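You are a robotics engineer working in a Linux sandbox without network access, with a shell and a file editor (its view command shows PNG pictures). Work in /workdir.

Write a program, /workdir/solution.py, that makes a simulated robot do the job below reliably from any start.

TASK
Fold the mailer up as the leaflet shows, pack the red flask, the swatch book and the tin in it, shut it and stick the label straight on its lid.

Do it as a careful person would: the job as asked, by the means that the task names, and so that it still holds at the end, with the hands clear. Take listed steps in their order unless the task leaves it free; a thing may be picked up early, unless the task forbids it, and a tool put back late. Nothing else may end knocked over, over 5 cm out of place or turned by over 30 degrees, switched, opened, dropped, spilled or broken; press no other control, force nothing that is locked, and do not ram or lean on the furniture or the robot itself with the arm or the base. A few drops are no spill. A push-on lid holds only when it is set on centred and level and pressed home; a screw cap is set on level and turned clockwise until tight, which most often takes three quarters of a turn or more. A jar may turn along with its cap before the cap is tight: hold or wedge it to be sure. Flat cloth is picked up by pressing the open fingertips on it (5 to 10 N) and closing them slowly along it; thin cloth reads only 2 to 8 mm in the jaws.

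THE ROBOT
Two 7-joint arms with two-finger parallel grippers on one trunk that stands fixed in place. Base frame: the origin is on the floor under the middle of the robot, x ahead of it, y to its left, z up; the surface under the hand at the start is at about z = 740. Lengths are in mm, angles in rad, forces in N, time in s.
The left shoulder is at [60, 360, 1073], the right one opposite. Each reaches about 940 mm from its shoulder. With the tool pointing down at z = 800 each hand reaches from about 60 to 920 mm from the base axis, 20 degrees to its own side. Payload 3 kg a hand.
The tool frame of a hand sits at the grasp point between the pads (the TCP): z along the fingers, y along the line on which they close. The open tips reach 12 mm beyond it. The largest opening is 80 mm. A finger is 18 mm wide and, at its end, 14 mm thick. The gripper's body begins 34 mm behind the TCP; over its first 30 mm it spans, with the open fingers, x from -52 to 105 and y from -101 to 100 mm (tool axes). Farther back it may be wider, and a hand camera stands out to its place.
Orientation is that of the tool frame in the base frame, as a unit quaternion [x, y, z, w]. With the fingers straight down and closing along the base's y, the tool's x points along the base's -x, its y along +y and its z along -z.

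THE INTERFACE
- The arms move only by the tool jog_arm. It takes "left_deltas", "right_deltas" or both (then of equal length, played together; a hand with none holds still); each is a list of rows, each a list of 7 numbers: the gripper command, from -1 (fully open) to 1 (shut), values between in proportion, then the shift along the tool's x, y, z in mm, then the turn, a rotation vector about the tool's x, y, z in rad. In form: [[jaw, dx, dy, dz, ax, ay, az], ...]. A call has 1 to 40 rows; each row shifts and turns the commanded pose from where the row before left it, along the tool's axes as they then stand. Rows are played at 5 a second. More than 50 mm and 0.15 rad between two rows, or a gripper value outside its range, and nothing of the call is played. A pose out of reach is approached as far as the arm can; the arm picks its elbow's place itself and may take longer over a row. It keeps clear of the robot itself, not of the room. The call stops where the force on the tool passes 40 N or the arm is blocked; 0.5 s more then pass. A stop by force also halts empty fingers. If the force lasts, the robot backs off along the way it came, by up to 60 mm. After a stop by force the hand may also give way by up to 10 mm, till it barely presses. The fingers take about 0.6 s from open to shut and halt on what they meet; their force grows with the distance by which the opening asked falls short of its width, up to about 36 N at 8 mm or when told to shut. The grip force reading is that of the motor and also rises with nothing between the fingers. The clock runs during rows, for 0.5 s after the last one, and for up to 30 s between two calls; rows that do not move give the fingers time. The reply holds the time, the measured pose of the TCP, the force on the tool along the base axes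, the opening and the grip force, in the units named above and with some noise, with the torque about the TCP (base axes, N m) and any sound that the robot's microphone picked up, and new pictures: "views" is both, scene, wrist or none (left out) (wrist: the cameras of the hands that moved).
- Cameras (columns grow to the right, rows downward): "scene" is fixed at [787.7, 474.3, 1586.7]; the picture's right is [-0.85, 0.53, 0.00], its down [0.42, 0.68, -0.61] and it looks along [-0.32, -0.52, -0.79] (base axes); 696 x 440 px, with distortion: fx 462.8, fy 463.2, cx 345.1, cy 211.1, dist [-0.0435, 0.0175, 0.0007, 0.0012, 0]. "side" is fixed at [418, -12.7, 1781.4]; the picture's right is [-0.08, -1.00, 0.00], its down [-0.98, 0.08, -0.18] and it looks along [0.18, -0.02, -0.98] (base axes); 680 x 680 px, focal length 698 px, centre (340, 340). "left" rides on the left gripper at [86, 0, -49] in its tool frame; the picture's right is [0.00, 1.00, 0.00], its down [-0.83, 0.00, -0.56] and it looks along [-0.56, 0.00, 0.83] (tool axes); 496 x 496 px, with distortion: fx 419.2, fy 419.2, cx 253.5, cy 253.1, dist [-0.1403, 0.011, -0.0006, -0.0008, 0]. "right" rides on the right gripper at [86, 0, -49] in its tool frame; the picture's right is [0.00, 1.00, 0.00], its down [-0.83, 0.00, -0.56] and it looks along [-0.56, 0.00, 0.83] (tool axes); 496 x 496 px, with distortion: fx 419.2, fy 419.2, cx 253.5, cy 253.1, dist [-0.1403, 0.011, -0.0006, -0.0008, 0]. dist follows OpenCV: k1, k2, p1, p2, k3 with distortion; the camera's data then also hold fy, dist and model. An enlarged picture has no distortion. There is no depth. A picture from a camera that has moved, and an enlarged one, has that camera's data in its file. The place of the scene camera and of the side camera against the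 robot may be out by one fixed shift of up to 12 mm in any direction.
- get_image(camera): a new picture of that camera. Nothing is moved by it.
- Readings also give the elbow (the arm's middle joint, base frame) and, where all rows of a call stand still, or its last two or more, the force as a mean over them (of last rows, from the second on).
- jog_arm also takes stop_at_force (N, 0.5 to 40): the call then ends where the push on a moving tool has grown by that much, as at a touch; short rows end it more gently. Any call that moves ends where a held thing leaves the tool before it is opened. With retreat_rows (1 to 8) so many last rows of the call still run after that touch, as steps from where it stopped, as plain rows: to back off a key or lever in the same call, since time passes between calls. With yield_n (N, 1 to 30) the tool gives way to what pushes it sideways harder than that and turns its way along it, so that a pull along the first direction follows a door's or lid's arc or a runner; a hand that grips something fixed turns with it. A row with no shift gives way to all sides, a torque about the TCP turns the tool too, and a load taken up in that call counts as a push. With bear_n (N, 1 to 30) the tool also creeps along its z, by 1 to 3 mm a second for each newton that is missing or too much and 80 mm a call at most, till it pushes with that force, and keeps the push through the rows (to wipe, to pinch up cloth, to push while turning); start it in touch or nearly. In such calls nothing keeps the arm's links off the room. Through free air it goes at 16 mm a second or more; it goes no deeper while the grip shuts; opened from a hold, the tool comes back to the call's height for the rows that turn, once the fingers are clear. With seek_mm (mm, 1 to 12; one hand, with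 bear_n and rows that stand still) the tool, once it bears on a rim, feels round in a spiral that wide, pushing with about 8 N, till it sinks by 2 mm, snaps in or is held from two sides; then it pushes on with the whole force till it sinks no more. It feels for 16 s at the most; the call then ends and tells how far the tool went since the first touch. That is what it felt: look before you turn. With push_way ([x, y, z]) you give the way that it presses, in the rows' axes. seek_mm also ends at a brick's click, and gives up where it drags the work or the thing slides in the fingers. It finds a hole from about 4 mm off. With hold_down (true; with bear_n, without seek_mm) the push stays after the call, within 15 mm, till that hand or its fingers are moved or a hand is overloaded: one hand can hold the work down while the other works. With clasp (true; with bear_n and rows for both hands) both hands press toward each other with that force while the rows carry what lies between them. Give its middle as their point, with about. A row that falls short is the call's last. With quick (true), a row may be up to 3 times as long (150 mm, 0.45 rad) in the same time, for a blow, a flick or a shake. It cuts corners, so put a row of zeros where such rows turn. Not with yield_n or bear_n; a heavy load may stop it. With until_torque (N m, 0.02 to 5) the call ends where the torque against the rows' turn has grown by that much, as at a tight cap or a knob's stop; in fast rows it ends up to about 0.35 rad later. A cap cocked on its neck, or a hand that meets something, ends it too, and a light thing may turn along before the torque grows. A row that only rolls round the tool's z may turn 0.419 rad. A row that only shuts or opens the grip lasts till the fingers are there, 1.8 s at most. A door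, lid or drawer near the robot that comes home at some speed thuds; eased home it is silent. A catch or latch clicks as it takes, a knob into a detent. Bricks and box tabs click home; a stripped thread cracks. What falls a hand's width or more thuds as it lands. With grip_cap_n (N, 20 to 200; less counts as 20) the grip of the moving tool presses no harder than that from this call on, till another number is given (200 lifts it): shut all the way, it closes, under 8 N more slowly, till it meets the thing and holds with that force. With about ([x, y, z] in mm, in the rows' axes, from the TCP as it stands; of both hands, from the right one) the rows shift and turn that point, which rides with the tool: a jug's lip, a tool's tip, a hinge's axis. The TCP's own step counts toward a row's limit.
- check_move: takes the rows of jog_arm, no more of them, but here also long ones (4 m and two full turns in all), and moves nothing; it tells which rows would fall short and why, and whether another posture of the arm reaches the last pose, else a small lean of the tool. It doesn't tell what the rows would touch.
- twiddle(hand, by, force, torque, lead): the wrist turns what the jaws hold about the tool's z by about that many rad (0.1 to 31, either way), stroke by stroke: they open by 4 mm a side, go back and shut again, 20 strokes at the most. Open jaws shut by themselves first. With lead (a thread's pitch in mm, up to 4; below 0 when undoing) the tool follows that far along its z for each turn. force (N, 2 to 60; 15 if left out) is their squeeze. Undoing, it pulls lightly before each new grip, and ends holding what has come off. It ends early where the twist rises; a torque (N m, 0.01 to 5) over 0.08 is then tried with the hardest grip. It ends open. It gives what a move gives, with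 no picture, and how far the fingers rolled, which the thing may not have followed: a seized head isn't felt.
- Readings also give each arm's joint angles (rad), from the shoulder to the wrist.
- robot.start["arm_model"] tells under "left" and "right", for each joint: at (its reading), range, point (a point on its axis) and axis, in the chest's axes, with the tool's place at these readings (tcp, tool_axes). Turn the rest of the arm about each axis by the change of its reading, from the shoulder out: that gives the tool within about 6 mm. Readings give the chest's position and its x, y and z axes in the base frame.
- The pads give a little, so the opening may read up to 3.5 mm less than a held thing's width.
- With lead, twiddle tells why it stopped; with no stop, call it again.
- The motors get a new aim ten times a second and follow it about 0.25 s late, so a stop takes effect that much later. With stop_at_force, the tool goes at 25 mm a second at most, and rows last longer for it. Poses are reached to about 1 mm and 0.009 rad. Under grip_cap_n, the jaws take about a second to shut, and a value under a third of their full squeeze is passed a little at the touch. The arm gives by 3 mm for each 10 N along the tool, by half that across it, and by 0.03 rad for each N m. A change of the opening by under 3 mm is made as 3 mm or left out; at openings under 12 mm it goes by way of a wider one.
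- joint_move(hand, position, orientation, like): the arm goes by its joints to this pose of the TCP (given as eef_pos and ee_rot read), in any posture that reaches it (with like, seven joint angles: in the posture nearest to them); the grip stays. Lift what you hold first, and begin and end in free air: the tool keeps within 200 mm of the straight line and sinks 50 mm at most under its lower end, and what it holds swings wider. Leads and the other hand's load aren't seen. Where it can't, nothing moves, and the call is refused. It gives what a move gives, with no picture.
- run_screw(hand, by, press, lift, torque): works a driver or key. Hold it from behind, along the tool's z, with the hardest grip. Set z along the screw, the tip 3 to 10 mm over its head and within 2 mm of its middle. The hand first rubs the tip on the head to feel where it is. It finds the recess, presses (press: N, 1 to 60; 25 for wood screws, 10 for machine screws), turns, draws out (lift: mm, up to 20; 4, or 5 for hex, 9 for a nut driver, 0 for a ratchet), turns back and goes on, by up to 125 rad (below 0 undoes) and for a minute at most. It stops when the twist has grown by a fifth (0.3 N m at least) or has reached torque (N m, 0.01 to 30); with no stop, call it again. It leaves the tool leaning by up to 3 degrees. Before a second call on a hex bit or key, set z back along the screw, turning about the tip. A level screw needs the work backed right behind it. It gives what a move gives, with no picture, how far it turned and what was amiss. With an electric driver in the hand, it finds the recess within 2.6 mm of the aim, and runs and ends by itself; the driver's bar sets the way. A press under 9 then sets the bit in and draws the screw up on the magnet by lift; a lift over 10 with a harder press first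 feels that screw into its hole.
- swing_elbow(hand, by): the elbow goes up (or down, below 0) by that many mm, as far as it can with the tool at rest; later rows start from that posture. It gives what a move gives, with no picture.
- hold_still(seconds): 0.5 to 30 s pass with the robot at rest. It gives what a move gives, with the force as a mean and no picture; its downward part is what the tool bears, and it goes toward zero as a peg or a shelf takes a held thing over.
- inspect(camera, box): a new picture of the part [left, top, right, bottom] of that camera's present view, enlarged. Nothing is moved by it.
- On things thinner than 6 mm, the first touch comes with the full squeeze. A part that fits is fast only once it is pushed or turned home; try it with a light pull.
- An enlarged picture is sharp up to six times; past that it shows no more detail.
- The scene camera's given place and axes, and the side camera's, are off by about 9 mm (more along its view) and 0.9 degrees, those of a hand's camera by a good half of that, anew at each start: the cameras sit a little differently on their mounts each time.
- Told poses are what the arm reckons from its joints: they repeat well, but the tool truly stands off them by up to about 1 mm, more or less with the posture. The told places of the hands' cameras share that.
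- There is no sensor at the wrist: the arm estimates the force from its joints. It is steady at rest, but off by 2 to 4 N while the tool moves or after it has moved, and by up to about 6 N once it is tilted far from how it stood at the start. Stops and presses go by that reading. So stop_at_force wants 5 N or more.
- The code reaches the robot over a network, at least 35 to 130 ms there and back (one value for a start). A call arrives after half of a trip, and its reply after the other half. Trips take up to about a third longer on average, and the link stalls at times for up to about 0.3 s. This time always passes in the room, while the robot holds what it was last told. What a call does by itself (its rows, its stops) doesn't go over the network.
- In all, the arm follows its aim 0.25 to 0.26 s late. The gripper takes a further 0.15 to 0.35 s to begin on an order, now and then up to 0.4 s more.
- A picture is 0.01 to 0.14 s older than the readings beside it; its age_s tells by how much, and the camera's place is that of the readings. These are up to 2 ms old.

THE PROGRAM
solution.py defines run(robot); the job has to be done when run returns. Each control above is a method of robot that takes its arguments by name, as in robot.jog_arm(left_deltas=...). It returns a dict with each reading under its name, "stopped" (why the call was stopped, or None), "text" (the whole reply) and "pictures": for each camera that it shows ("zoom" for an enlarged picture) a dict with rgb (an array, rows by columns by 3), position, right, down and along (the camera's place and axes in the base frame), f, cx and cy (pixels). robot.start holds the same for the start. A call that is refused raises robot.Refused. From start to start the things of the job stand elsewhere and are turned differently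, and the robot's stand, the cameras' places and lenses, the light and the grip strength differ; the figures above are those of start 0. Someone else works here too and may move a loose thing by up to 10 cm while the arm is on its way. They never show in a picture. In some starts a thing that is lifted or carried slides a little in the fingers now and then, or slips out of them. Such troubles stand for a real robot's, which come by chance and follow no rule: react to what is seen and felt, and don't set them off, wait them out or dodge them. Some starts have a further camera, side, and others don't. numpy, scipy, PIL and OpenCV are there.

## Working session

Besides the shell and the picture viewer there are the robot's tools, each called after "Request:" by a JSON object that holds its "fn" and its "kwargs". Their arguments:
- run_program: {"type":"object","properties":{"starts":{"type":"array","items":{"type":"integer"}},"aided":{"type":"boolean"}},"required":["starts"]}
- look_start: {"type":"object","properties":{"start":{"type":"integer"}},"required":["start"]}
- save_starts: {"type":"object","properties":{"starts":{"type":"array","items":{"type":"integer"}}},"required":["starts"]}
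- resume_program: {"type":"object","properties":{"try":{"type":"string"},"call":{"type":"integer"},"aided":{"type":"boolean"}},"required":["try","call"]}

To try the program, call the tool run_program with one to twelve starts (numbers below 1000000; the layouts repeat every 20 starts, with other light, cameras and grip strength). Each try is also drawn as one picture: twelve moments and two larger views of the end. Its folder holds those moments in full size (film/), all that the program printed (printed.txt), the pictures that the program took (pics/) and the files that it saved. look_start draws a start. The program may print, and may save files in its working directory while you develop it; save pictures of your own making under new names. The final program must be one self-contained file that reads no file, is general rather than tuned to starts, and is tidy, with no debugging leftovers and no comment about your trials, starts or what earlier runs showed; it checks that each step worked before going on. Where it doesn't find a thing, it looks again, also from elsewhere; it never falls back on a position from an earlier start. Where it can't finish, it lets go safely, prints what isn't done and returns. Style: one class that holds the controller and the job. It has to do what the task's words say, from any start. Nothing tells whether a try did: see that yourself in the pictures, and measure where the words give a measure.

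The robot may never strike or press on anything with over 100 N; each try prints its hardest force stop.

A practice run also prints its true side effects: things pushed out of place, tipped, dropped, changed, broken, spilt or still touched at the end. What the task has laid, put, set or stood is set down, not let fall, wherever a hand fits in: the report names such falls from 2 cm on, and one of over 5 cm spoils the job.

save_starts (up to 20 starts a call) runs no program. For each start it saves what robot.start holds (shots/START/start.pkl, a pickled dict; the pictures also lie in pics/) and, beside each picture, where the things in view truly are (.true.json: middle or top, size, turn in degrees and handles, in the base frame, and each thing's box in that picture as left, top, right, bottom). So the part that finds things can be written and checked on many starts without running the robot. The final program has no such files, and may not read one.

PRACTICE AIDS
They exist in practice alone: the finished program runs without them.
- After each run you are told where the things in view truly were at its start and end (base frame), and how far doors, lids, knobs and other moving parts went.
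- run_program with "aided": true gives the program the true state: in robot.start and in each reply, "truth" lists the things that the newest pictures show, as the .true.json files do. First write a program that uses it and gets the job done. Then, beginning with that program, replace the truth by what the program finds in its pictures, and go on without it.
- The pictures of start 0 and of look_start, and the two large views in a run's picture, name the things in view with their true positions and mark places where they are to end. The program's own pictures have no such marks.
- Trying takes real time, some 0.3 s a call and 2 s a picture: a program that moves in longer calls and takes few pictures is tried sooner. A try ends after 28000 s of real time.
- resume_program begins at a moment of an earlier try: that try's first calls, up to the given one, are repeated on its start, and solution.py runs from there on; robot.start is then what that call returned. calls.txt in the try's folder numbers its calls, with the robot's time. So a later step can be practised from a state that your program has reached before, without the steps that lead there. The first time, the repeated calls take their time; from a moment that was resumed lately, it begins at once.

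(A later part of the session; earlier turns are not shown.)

Request:
{"fn": "run_program", "kwargs": {"starts": [18,5], "aided": true}}

```text
start 18: the program ran to its end; ended at 264 s after 122 calls; force stops 0; side effects: none; picture: runs/086_start18/film.png
truly, at the start (base frame, mm): mailer middle [542.0, 18.0, 742.0], turned -149.0 degrees; red flask middle [513.0, 276.0, 749.0], turned 25.0 degrees; mailer inside top [544.0, 15.0, 743.0], turned -149.0 degrees; swatch book middle [590.0, 340.0, 748.0], turned 2.0 degrees; tin middle [415.0, 385.0, 749.0], turned -53.0 degrees; label middle [451.0, -357.0, 815.0], turned -65.0 degrees; mailer tuck flap middle [667.0, -192.0, 741.0], turned to 0.0 degrees (shut 90.0, open 0.0); mailer lid middle [627.0, -125.0, 742.0], turned to 0.0 degrees (shut 90.0, open 0.0); mailer left lid wing middle [715.0, -74.0, 742.0], turned to 0.0 degrees (shut 90.0, open 0.0); mailer right lid wing middle [540.0, -178.0, 742.0], turned to -0.0 degrees (shut 90.0, open 0.0); mailer back wall middle [585.0, -54.0, 742.0], turned to -0.1 degrees (shut 90.0, open 0.0); mailer left front ear middle [598.0, 148.0, 742.0], turned to -0.0 degrees (shut 90.0, open 0.0); label feeder middle [491.0, -338.0, 777.0], turned -65.0 degrees; mailer left back ear middle [683.0, 6.0, 742.0], turned to -0.0 degrees (shut 90.0, open 0.0); mailer right back ear middle [486.0, -112.0, 742.0], turned to -0.0 degrees (shut 90.0, open 0.0); mailer leaflet middle [882.0, 18.0, 873.0], turned -90.0 degrees
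truly, at the end (base frame, mm): mailer middle [539.0, 77.0, 762.0], turned -159.0 degrees; red flask middle [513.0, 276.0, 749.0], turned 25.0 degrees; mailer inside top [541.0, 73.0, 762.0], turned -159.0 degrees; swatch book middle [590.0, 340.0, 748.0], turned 2.0 degrees; tin middle [415.0, 385.0, 749.0], turned -53.0 degrees; label middle [451.0, -357.0, 815.0], turned -65.0 degrees; label feeder middle [491.0, -338.0, 777.0], turned -65.0 degrees; case cover middle [463.0, 700.0, 788.0], turned -90.0 degrees; short divider middle [590.0, 700.0, 768.0], turned -90.0 degrees; white lead middle [485.0, -695.0, 743.0]; short divider middle [620.0, 700.0, 768.0], turned -90.0 degrees; white plug middle [614.0, -670.0, 747.0], turned -90.0 degrees; short divider middle [650.0, 700.0, 768.0], turned -90.0 degrees; white plug middle [614.0, -720.0, 747.0], turned -90.0 degrees; long divider middle [680.0, 700.0, 768.0], turned -90.0 degrees; long divider middle [710.0, 700.0, 768.0], turned -90.0 degrees
truly, parts that move: mailer tuck flap turns from 90 (shut) to 0 (open) degrees: 0 at the start, 0 to 5.2 on the way, 1 at the end; mailer lid turns from 90 (shut) to 0 (open) degrees: 0 at the start, 0 to 38.1 on the way, 13.1 at the end; mailer left lid wing turns from 90 (shut) to 0 (open) degrees: 0 at the start, 0 to 0.2 on the way, 0.2 at the end; mailer right lid wing turns from 90 (shut) to 0 (open) degrees: -0 at the start, -0 to 0.1 on the way, 0.1 at the end; mailer back wall turns from 90 (shut) to 0 (open) degrees: -0.1 at the start, -0.1 to 61.4 on the way, 20.7 at the end; mailer left front ear turns from 90 (shut) to 0 (open) degrees: -0 at the start, -4.9 to -0 on the way, -0.9 at the end; mailer left back ear turns from 90 (shut) to 0 (open) degrees: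 -0 at the start, -0 to 0.2 on the way, 0.2 at the end; mailer right back ear turns from 90 (shut) to 0 (open) degrees: -0 at the start, -0 to -0 on the way, 0 at the end
Not done: the back wall, the left ears, the right side, the left side, the right wing, the left wing and the tuck, packing the red flask, packing the swatch book, packing the tin, shutting the lid, the label

start 5: the program ran to its end; ended at 220 s after 94 calls; force stops 0; side effects: none; picture: runs/086_start5/film.png
truly, at the start (base frame, mm): mailer middle [343.0, -25.0, 742.0], turned -86.0 degrees; red flask middle [476.0, 262.0, 749.0], turned -54.0 degrees; mailer inside top [347.0, -25.0, 743.0], turned -86.0 degrees; swatch book middle [535.0, 368.0, 748.0], turned 62.0 degrees; tin middle [277.0, 300.0, 749.0], turned -40.0 degrees; label middle [510.0, -332.0, 815.0], turned -77.0 degrees; mailer leaflet middle [756.0, -2.0, 873.0], turned -96.0 degrees; mailer tuck flap middle [587.0, -7.0, 741.0], turned to -0.0 degrees (shut 90.0, open 0.0); mailer right lid wing middle [517.0, -115.0, 742.0], turned to 0.0 degrees (shut 90.0, open 0.0); label feeder middle [554.0, -321.0, 777.0], turned -77.0 degrees; mailer lid middle [509.0, -13.0, 742.0], turned to 0.0 degrees (shut 90.0, open 0.0); mailer right back ear middle [433.0, -133.0, 742.0], turned to -0.0 degrees (shut 90.0, open 0.0); mailer back wall middle [427.0, -19.0, 742.0], turned to -0.1 degrees (shut 90.0, open 0.0); mailer left lid wing middle [503.0, 89.0, 742.0], turned to 0.0 degrees (shut 90.0, open 0.0); long divider middle [560.0, 700.0, 768.0], turned -90.0 degrees; long divider middle [530.0, 700.0, 768.0], turned -90.0 degrees
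truly, at the end (base frame, mm): mailer middle [346.0, -24.0, 742.0], turned -86.0 degrees; red flask middle [476.0, 262.0, 749.0], turned -54.0 degrees; mailer inside top [350.0, -23.0, 743.0], turned -86.0 degrees; swatch book middle [535.0, 368.0, 748.0], turned 62.0 degrees; tin middle [277.0, 300.0, 749.0], turned -40.0 degrees; label middle [510.0, -332.0, 815.0], turned -77.0 degrees; label feeder middle [554.0, -321.0, 777.0], turned -77.0 degrees; short divider middle [470.0, 700.0, 768.0], turned -90.0 degrees; short divider middle [500.0, 700.0, 768.0], turned -90.0 degrees; white plug middle [464.0, -670.0, 747.0], turned -90.0 degrees; short divider middle [440.0, 700.0, 768.0], turned -90.0 degrees; long divider middle [530.0, 700.0, 768.0], turned -90.0 degrees; long divider middle [560.0, 700.0, 768.0], turned -90.0 degrees; case cover middle [313.0, 700.0, 788.0], turned -90.0 degrees; white plug middle [464.0, -720.0, 747.0], turned -90.0 degrees; white lead middle [335.0, -695.0, 743.0]
truly, parts that move: mailer tuck flap turns from 90 (shut) to 0 (open) degrees: -0 at the start, -0 to -0 on the way, -0 at the end; mailer right lid wing turns from 90 (shut) to 0 (open) degrees: 0 at the start, 0 to 0 on the way, 0 at the end; mailer lid turns from 90 (shut) to 0 (open) degrees: 0 at the start, 0 to 0 on the way, -0 at the end; mailer right back ear turns from 90 (shut) to 0 (open) degrees: -0 at the start, -0 to -0 on the way, 0 at the end; mailer back wall turns from 90 (shut) to 0 (open) degrees: -0.1 at the start, -0.1 to 0 on the way, 0 at the end; mailer left lid wing turns from 90 (shut) to 0 (open) degrees: 0 at the start, 0 to 0 on the way, -0 at the end; mailer right outer wall turns from 90 (shut) to 0 (open) degrees: 0 at the start,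 0 to 0 on the way, 0 at the end; mailer right wall top turns from 90 (shut) to 0 (open) degrees: -0 at the start, -0 to -0 on the way, -0 at the end
Not done: the front wall, the back wall, the left ears, the right side, the left side, the right wing, the left wing and the tuck, packing the red flask, packing the swatch book, packing the tin, shutting the lid, the label
```

```bash
cd /workdir; cat runs/086_start18/log.txt runs/086_start5/log.txt | cut -c1-260; grep -h "fold_back" runs/086_start18/trace.txt | cut -c1-200 | head -30
```

```text
== 0 finding the things (call 0, t=0)
== 1 the front wall (call 15, t=35)
[19] t=50 look q=0.92  |  err [-0.2 -1.4  0.2]
  front ('right', 'left', -28) [1. 0. 0.] [ 0. -0. -1.]
  ground 0.12
[42] t=118 look q=0.93  | fr=81 err [ 0.3 -2.1  0.2]
== 2 the back wall (call 42, t=118)
  bring [ 545.4   15.3 -149.2] -> [ 536.   80. -160.]
[51] t=145 brought by left l:[-55 -57  36] F[0 1 1] o3 | fr=87 err [-0.6  1.3  0. ]
[57] t=156 look q=0.90  | fr=81 err [ 0.1 -1.3 -0.2]
  ground 0.3
  ~[70] right hand out of reach, approached as far as the arm can: row 32 (row 32: the arm would meet the other arm; short by 9.0 mm and 0.0 rad)
[70] t=192 TROUBLE a pose was out of reach l:[  0 -35  17] F[ 2 -2 20] o80 r:[  0  71 195] F[0 1 1] o0 | tu=4 li=38 ba=61 fr=73 err [-0.2 -2.3 -0.2]
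== 2 the back wall (call 76, t=204)
[80] t=210 look q=0.88  | li=13 ba=20 fr=72 err [-0.5 -2.1  0.5]
  bring [ 536.3   80.8 -159.5] -> [ 536.   80. -160.]
[87] t=230 brought by left l:[-54 -57  35] F[ 0 -1  0] o3 | li=13 ba=21 fr=86 err [-1.6  0.4  0.5]
[93] t=242 look q=0.89  | li=13 ba=21 fr=81 err [-0.1 -1.8  0.3]
[98] t=253 TROUBLE the mailer was moved l:[  0 -25  99] F[ 1 -1  0] o80 r:[ -1 289  71] F[2 0 0] o0 | li=13 ba=21 fr=81 err [0.3 2.3 0.3]
[104] t=264 END | li=13 ba=21 fr=81 err [0.3 2.3 0.3]
{'red flask': ([513.0, 276.0, 749.0], 25.0, 0), 'swatch book': ([590.0, 340.0, 748.0], 2.0, 0), 'tin': ([415.0, 385.0, 749.0], -53.0, 0), 'label': ([451.0, -357.0, 815.0], -65.0, 0)}
== 0 finding the things (call 0, t=0)
== 1 the front wall (call 15, t=36)
[19] t=52 look q=0.93  |  err [-0.4  0.3 -0.1]
  front ('right', 'left', 28) [-1.  0. -0.] [ 0. -0. -1.]
  ground 1.12
  ~[37] left hand out of reach, approached as far as the arm can: row 4 (row 4: the arm would meet the other arm; short by 36.0 mm and 0.0 rad)
[37] t=111 TROUBLE a pose was out of reach l:[  29 -164  233] F[0 0 2] o80 r:[27 47 18] F[ 3 -4 22] o80 |  err [-1.4  1.4 -0.1]
  ~[40] left hand out of reach, approached as far as the arm can: row 1 (row 1: the arm would meet the other arm; short by 10.0 mm and 0.0 rad)
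  ~[42] left hand out of reach, approached as far as the arm can: row 1 (row 1: the arm would meet the other arm; short by 10.0 mm and 0.0 rad)
  ~[44] left hand out of reach, approached as far as the arm can: row 1 (row 1: the arm would meet the other arm; short by 10.0 mm and 0.0 rad)
== 1 the front wall (call 47, t=129)
[51] t=135 look q=0.92  |  err [-0.7 -0.5 -0.3]
  front ('right', 'left', 28) [-1.  0. -0.] [ 0. -0. -1.]
  ground 1.12
  ~[69] left hand out of reach, approached as far as the arm can: row 4 (row 4: the arm would meet the other arm; short by 42.0 mm and 0.0 rad)
[69] t=194 TROUBLE a pose was out of reach l:[  28 -164  227] F[ 0 -1  1] o80 r:[27 47 18] F[ 4 -5 22] o80 |  err [-0.7  0.5 -0.3]
  ~[72] left hand out of reach, approached as far as the arm can: row 1 (row 1: the arm would meet the other arm; short by 10.0 mm and 0.0 rad)
  ~[74] left hand out of reach, approached as far as the arm can: row 1 (row 1: the arm would meet the other arm; short by 10.0 mm and 0.0 rad)
  ~[76] left hand out of reach, approached as far as the arm can: row 1 (row 1: the arm would meet the other arm; short by 10.0 mm and 0.0 rad)
[82] t=220 END |  err [-0.6  1.5 -0.3]
{'red flask': ([476.0, 262.0, 749.0], -54.0, 0), 'swatch book': ([535.0, 368.0, 748.0], 62.0, 0), 'tin': ([277.0, 300.0, 749.0], -40.0, 0), 'label': ([510.0, -332.0, 815.0], -77.0, 0)}
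[63] t=171 fold_back:1277 l:[  1 -36  23] F[-1  1 -1] o80 r:[  0 289  70] F[1 0 2] o0 | fr=76 err [ 0.1 -1.3 -0.2]
[64] t=173 fold_back:1278 l:[  1 -35  17] F[ 3 -2 20] o80 r:[  0 289  70] F[ 1 -1  1] o0 | fr=73 err [ 0.1 -1.3 -0.2]
[67] t=179 fold_back:1281 l:[  1 -35  17] F[ 3 -2 20] o80 r:[  0 282  13] F[ 1  3 -1] o0 | fr=73 err [ 0.1 -1.3 -0.2]
[68] t=183 fold_back:1283 l:[  0 -35  17] F[ 3 -2 20] o80 r:[  0 234 135] F[1 5 1] o0 | tu=5 li=34 ba=10 fr=73 err [ 0.1 -1.3 -0.2]
[69] t=185 fold_back:1284 l:[  0 -35  17] F[ 3 -2 21] o80 r:[  0 294  56] F[ 2 -1  1] o0 | li=12 fr=73 err [-0.2 -2.3 -0.2]
[70] t=192 fold_back:1287 l:[  0 -35  17] F[ 2 -2 20] o80 r:[  0  71 195] F[0 1 1] o0 | tu=4 li=38 ba=61 fr=73 err [-0.2 -2.3 -0.2]
```

```bash
cd /workdir; ls; wc -l src/*.py; cat dev/mk; cat solution.py; cat dev/dbg.py
```

```text
dev
log.txt
pics
runs
shots
solution.py
src
start0
tmp
   25 src/10_head.py
   29 src/15_const.py
   74 src/20_geom.py
   68 src/30_model.py
   51 src/35_things.py
   52 src/40_zones.py
  123 src/45_poses.py
  236 src/50_motion.py
  184 src/60_see.py
   87 src/65_things.py
   75 src/70_plan.py
  144 src/75_items.py
  244 src/80_fold.py
  152 src/85_close.py
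   65 src/90_job.py
 1609 total
#!/bin/bash
cat /workdir/src/*.py > /workdir/dev/core.py
import sys; sys.path.insert(0,'/workdir/dev')
from dbg import *
def run(robot): go(robot)
import sys,os,time,pickle,traceback; sys.path.insert(0,'/workdir/dev')
from core import *
np.set_printoptions(precision=1,suppress=True,linewidth=220)
LOG=open('log.txt','a')
def log(*a): print(*a,file=LOG,flush=True)
SHORT={'mailer front wall':'front','mailer back wall':'back','mailer lid':'lid','mailer tuck flap':'tuck'}
for h in HANDS:
    for a,b in(('lid wing','wing'),('front ear','front ear'),('back ear','back ear'),('outer wall','wall'),('wall top','top'),('inner wall','lining')): SHORT[f'mailer {h} {a}']=f'{h} {b}'
ab=lambda n:''.join(w[:2] if w in('wing','wall') else w[0] for w in n.split()) if ' ' in n else n[:2]
class Dbg(MailerJob):
    n=0; tries=2; verbose=False; first=0; last=99
    def __init__(s,robot):
        super().__init__(robot); s.truth=robot.start.get('truth',[]); s.known={t['name']:t for t in s.truth}; s.kept=[]; s.trace=open('trace.txt','a')
    def call(s,control,**k):
        r=super().call(control,**k); s.n+=1
        for l in r.get('text','').split('\n'):
            if any(w in l for w in('heard','out of reach')): log(f'  ~[{s.n}]',l[:220])
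        if r.get('stopped'): log(f'  !![{s.n}]',r['stopped'][:200])
        if r.get('truth'): s.truth=r['truth']; s.known.update({t['name']:t for t in s.truth})
        f=[x for x in traceback.extract_stack() if x.filename.endswith('core.py') and x.name not in('call','move','move_both','work','grip','dwell','snap','travel','attempt','run')]
        print(s.line(f'{f[-1].name}:{f[-1].lineno}' if f else '',HANDS),file=s.trace,flush=True)
        return r
    def true_angles(s): return {SHORT[t['name']]:t['now'] for t in s.known.values() if t['name'] in SHORT and 'now' in t}
    def line(s,tag,hands):
        L=s.state; F=on_table(*s.place); m=s.known.get('mailer')
        e=np.r_[(vec(*m['centre'][:2])-s.place[:2])@F[:2,:2],wrap(m['yaw']-s.place[2])] if m else ''
        return ' '.join(map(str,(f"[{s.n}] t={L['t']:.0f} {tag}",*[f"{h[0]}:{(np.linalg.inv(F)@s.measured(h))[:3,3].round().astype(int)} F{(np.array(L[h+'_contact_force'])@F[:3,:3]).round().astype(int)} o{L[h+'_opening']:.0f}" for h in hands if s.measured(h)[2,3]<990],'|',' '.join(f'{ab(k)}={v:.0f}' for k,v in s.true_angles().items() if abs(v)>=2),'err',e)))
    def rep(s,tag,hands=HANDS): log(s.line(tag,hands))
    def fit(s,views,slack,reaches=(12,8,5,3,3),calibrate=False):
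        q=super().fit(views,slack,reaches,calibrate); s.q=q; s.views=views
        return q
    def save(s,name,views):
        ims=[]
        for v in views:
            im=np.clip(v['rgb']*170,0,255).astype('uint8'); im[v['hidden']>0]//=2
            for q,e in zip(*s.match_edges(v,s.camera(v),s.place,s.angles,3)[2:]): cv2.circle(im,tuple(q.round().astype(int).tolist()),1,(0,255,0) if abs(e)<1.5 else (255,0,0),-1)
            ims.append(im[::-1,::-1,::-1])
        cv2.imwrite(f'v{s.n:03d}_{name}.jpg',np.hstack(ims))
    def look(s,*hands,scan=None):
        s.q=-1
        try: super().look(*hands,scan=scan)
        finally:
            T=s.true_angles(); s.rep(f"look q={s.q:.2f} "+' '.join(f'{ab(k)}{s.angles[k]-v:+.0f}' for k,v in T.items() if abs(s.angles[k]-v)>=4),[]); s.save('look',s.views)
    def spot(s,name,view,around,half,lift=0):
        l,p=super().spot(name,view,around,half,lift); t=s.known.get(name)
        if half[0]<200 or l<.7 and (view['hand']=='right')==(name=='label'): log(f'  spot[{s.n}]',name,round(float(l),2),p,t and (p-vec(*t['centre'][:2],t['yaw']))[:2])
        return l,p
    def report(s,trouble):
        s.rep('TROUBLE '+str(trouble)[:80])
        try: cv2.imwrite(f'v{s.n:03d}_trouble.jpg',s.call('get_image',camera='scene')['pictures']['scene']['rgb'][:,:,::-1])
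        except Exception as e: log(e)
    def front_postures(s):
        r=super().front_postures(); log('  front',r[:3],r[3][:,0],r[3][:,2]); return r
    def bring(s,goal,zone,holds):
        log('  bring',s.place,'->',goal); h=super().bring(goal,zone,holds); s.rep('brought by '+h); return h
    def feel_table(s,h,t):
        g=super().feel_table(h,t); log('  ground',round(g,2)); return g
    def put_aside(s,name,spots):
        a=s.things[name]; super().put_aside(name,spots); log('  aside',name,a,s.things[name])
    def steps(s):
        def wrap_(i,n,f):
            def g():
                pickle.dump((s.n,{k:getattr(s,k) for k in KEEP}),open(f'state{i}.pkl','wb')); log(f'== {i} {n} (call {s.n}, t={s.state["t"]:.0f})'); f()
            return g
        return [(n,wrap_(i,n,f)) for i,(n,f) in enumerate(super().steps())][s.first:s.last+1]
KEEP=('mount','place','angles','tint','things','edge','room','jaws','last_hand')
def go(robot,first=0,last=99,state=None,cls=None):
    b=(cls or Dbg)(robot); b.first,b.last=first,last
    if state:
        b.n,d=pickle.load(open(state,'rb')); b.__dict__.update(d)
    try: b.run()
    except Exception: log(traceback.format_exc())
    b.rep('END'); log({n:(t['centre'],t['yaw'],t['tilt']) for n,t in b.known.items() if n in LOOKS})
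```

```bash
cd /workdir; cat src/10_head.py src/15_const.py src/20_geom.py src/30_model.py
```

```text
"""Folds a roll-end mailer, packs three things in it, shuts it and labels it.

Lengths are in mm and angles in degrees.  The mailer's frame lies on the table under the middle
of its floor, with X to the right and Y toward the lid.
"""
import itertools

import cv2
import numpy as np
from scipy import ndimage
from scipy.spatial import cKDTree
from scipy.spatial.transform import Rotation

HANDS = ("left", "right")
OTHER = {"left": "right", "right": "left"}
SIDE = {"left": -1, "right": 1}        # the side of the mailer, along its X, where a hand works
TABLE = 740.0
TRAVEL_HEIGHT = TABLE + 265            # fingertips pass over the open lid from here up
CAMERA_AT = (86, 0, -49)               # hand camera in the tool frame
CAMERA_TILT = 34.26                    # angle between its view and the fingers
CANVAS = 560                           # pixels across a picture once it is freed of distortion
CARD = 3.0                             # thickness of the mailer's card
CARD_HUE = 0.21                        # its excess of red over blue, as a share of both
TIP = 12                               # the fingertips reach this far beyond the tool's origin

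# Rods (end, end, radius) that fill a hand, in the tool frame.
HAND_RODS = [((0, -72, -62), (0, 72, -62), 31), ((88, 0, -62), (30, 0, -90), 20),
             ((0, -65, -125), (0, 65, -125), 26), ((0, 0, 0), (0, 0, -40), 14)]


def box_outline(x0, x1, y0, y1):
    return [(x0, y0), (x1, y0), (x1, y1), (x0, y1)]


# The mailer's panels: parent, a point of the crease, the way out from the crease, and the outline.
PANELS = {
    "floor": (None, (0, 0), (0, 1), box_outline(-93.25, 93.25, -56.5, 56.5)),
    "front": ("floor", (0, -56.5), (0, -1), box_outline(-90.5, 90.5, -111.5, -56.5)),
    "back": ("floor", (0, 56.5), (0, 1), box_outline(-90.5, 90.5, 56.5, 111.5)),
    "lid": ("back", (0, 111.5), (0, 1), box_outline(-82.5, 82.5, 111.5, 221)),
    "tuck": ("lid", (0, 221), (0, 1), [(-77.5, 221), (77.5, 221), (77.5, 251), (72.2, 263.7),
                                       (59.5, 269.5), (-59.5, 269.5), (-72.2, 263.7), (-77.5, 251)]),
}
EAR = [(90.5, 59), (142.5, 59), (142.5, 93), (118, 107.6), (90.5, 109.5)]
WING = [(82.5, 114), (95, 118), (108, 127.5), (121, 147), (128, 162), (128, 199), (82.5, 214)]
for _hand, _s in SIDE.items():
    for _name, _parent, _x, _flip, _outline in (
            ("wing", "lid", 82.5, 1, WING), ("front ear", "front", 90.5, -1, EAR),
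            ("back ear", "back", 90.5, 1, EAR), ("wall", "floor", 93.25, 1, box_outline(93.25, 148.3, -58, 58)),
            ("top", _hand + " wall", 148.3, 1, box_outline(148.3, 155.2, -54, 54)),
            ("lining", _hand + " top", 155.2, 1, [(155.2, -54), (208.5, -50.5), (208.5, 50.5), (155.2, 54)])):
        PANELS[f"{_hand} {_name}"] = (_parent, (_s * _x, 0), (_s, 0),
                                      [(_s * x, _flip * y) for x, y in _outline])


def vec(*values):
    return np.array(values, float)


def sin(degrees):
    return np.sin(np.radians(degrees))


def cos(degrees):
    return np.cos(np.radians(degrees))


def wrap(degrees):
    return (degrees + 180) % 360 - 180


def heading(v):
    return np.degrees(np.arctan2(v[1], v[0]))


def spin(rotvec):
    return cv2.Rodrigues(np.asarray(rotvec, float))[0]


def rotvec(matrix):
    return Rotation.from_matrix(matrix).as_rotvec()


def turn(axis, degrees):
    return spin(np.radians(degrees) * np.eye(3)["xyz".index(axis)])


def pose(point=(0, 0, 0), rotation=np.eye(3)):
    matrix = np.eye(4)
    matrix[:3, :3], matrix[:3, 3] = rotation, point
    return matrix


def on_table(x, y, yaw):
    return pose((x, y, TABLE), turn("z", yaw))


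def raised(frame, height):
    return pose((0, 0, height)) @ frame


def apply(frame, points):
    return np.asarray(points, float) @ frame[:3, :3].T + frame[:3, 3]


def upright(yaw, lean=0):
    """The tool pointing down with its camera toward yaw; a lean above 0 raises the camera."""
    return turn("z", yaw) @ turn("x", 180) @ turn("y", lean)


def viewpoint(target, yaw, slant, distance):
    """The tool pose whose camera looks at target from the side yaw, slant off the vertical."""
    rotation = upright(yaw, CAMERA_TILT - slant)
    ahead = vec(*CAMERA_AT) + distance * vec(-sin(CAMERA_TILT), 0, cos(CAMERA_TILT))
    return pose(np.asarray(target) - rotation @ ahead, rotation)


def between(start, end, part):
    swing = rotvec(start[:3, :3].T @ end[:3, :3])
    return pose(start[:3, 3] + part * (end[:3, 3] - start[:3, 3]),
                start[:3, :3] @ spin(part * swing))


def ramp(keys, counts):
    """Steps from each tuple of numbers to the next; the first tuple itself is left out."""
    keys = np.array(keys, float)
    return [k for a, b, n in zip(keys, keys[1:], counts) for k in np.linspace(a, b, n + 1)[1:]]


def panel_frames(angles):
    """Where each panel is moved to, in the mailer's frame, by the creases' angles."""
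    frames = {"floor": np.eye(4)}
    for name in CREASES:
        parent, (x, y), (dx, dy), _ = PANELS[name]
        rotation, hinge = spin(np.radians(angles[name]) * vec(dy, -dx, 0)), vec(x, y, CARD / 2)
        frames[name] = frames[parent] @ pose(hinge - rotation @ hinge, rotation)
    return np.array(list(frames.values()))


def sample_panels():
    """The panels' corners and points along their edges: rows of panel, point and edge direction."""
    corners, edges = [], []
    for index, (_, _, _, outline) in enumerate(PANELS.values()):
        ring = np.array(outline, float)
        for a, b in zip(ring, np.roll(ring, -1, axis=0)):
            length = np.linalg.norm(b - a)
            count = int(length / 5) + 1
            for z in (0, CARD):
                corners.append((index, *a, z))
                edges += [(index, *(a + (b - a) * (k + 0.5) / count), z, *(b - a) / length, 0)
                          for k in range(count)]
    return np.array(corners), np.array(edges)


CREASES = list(PANELS)[1:]
CORNERS, EDGES = sample_panels()


def placed(samples, place, angles, along=0):
    """Samples of the panels in the base frame, moved by along in their edges' direction."""
    frames = (on_table(*place) @ panel_frames(angles))[samples[:, 0].astype(int)]
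    points = samples[:, 1:4] + along * samples[:, -3:]
    return np.einsum("nij,nj->ni", frames[:, :3, :3], points) + frames[:, :3, 3]


def project(camera, points):
    """Pixels of points for a camera given as (pose, focal length)."""
    frame, focal = camera
    local = (np.asarray(points, float) - frame[:3, 3]) @ frame[:3, :3]
    return CANVAS / 2 + focal * local[..., :2] / np.maximum(local[..., 2:], 15)


def fill_hull(mask, pixels, scale=1):
    corners = np.round(16 * ((pixels + 0.5) * scale - 0.5)).astype(np.int32)
    cv2.fillConvexPoly(mask, cv2.convexHull(corners), 1, cv2.LINE_8, 4)


def silhouette(camera, place, angles, scale):
    pixels = project(camera, placed(CORNERS, place, angles))
    mask = np.zeros((int(CANVAS * scale),) * 2, np.uint8)
    for part in np.split(pixels, np.flatnonzero(np.diff(CORNERS[:, 0])) + 1):
        fill_hull(mask, part, scale)
    return mask


def pick_pixels(image, pixels, outside=0, how=cv2.INTER_LINEAR):
    pixels = np.asarray(pixels, np.float32)
    return cv2.remap(image, pixels[..., 0], pixels[..., 1], how, borderValue=outside)


def seen_from_above(image, camera, frame, half_x, half_y, step, outside=0):
    """The picture laid on the plane of frame: rows along its x, columns along its y."""
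    x, y = np.meshgrid(np.arange(-half_x, half_x + step / 2, step),
                       np.arange(-half_y, half_y + step / 2, step), indexing="ij")
    return pick_pixels(image, project(camera, apply(frame, np.dstack([x, y, 0 * x]))), outside)
```

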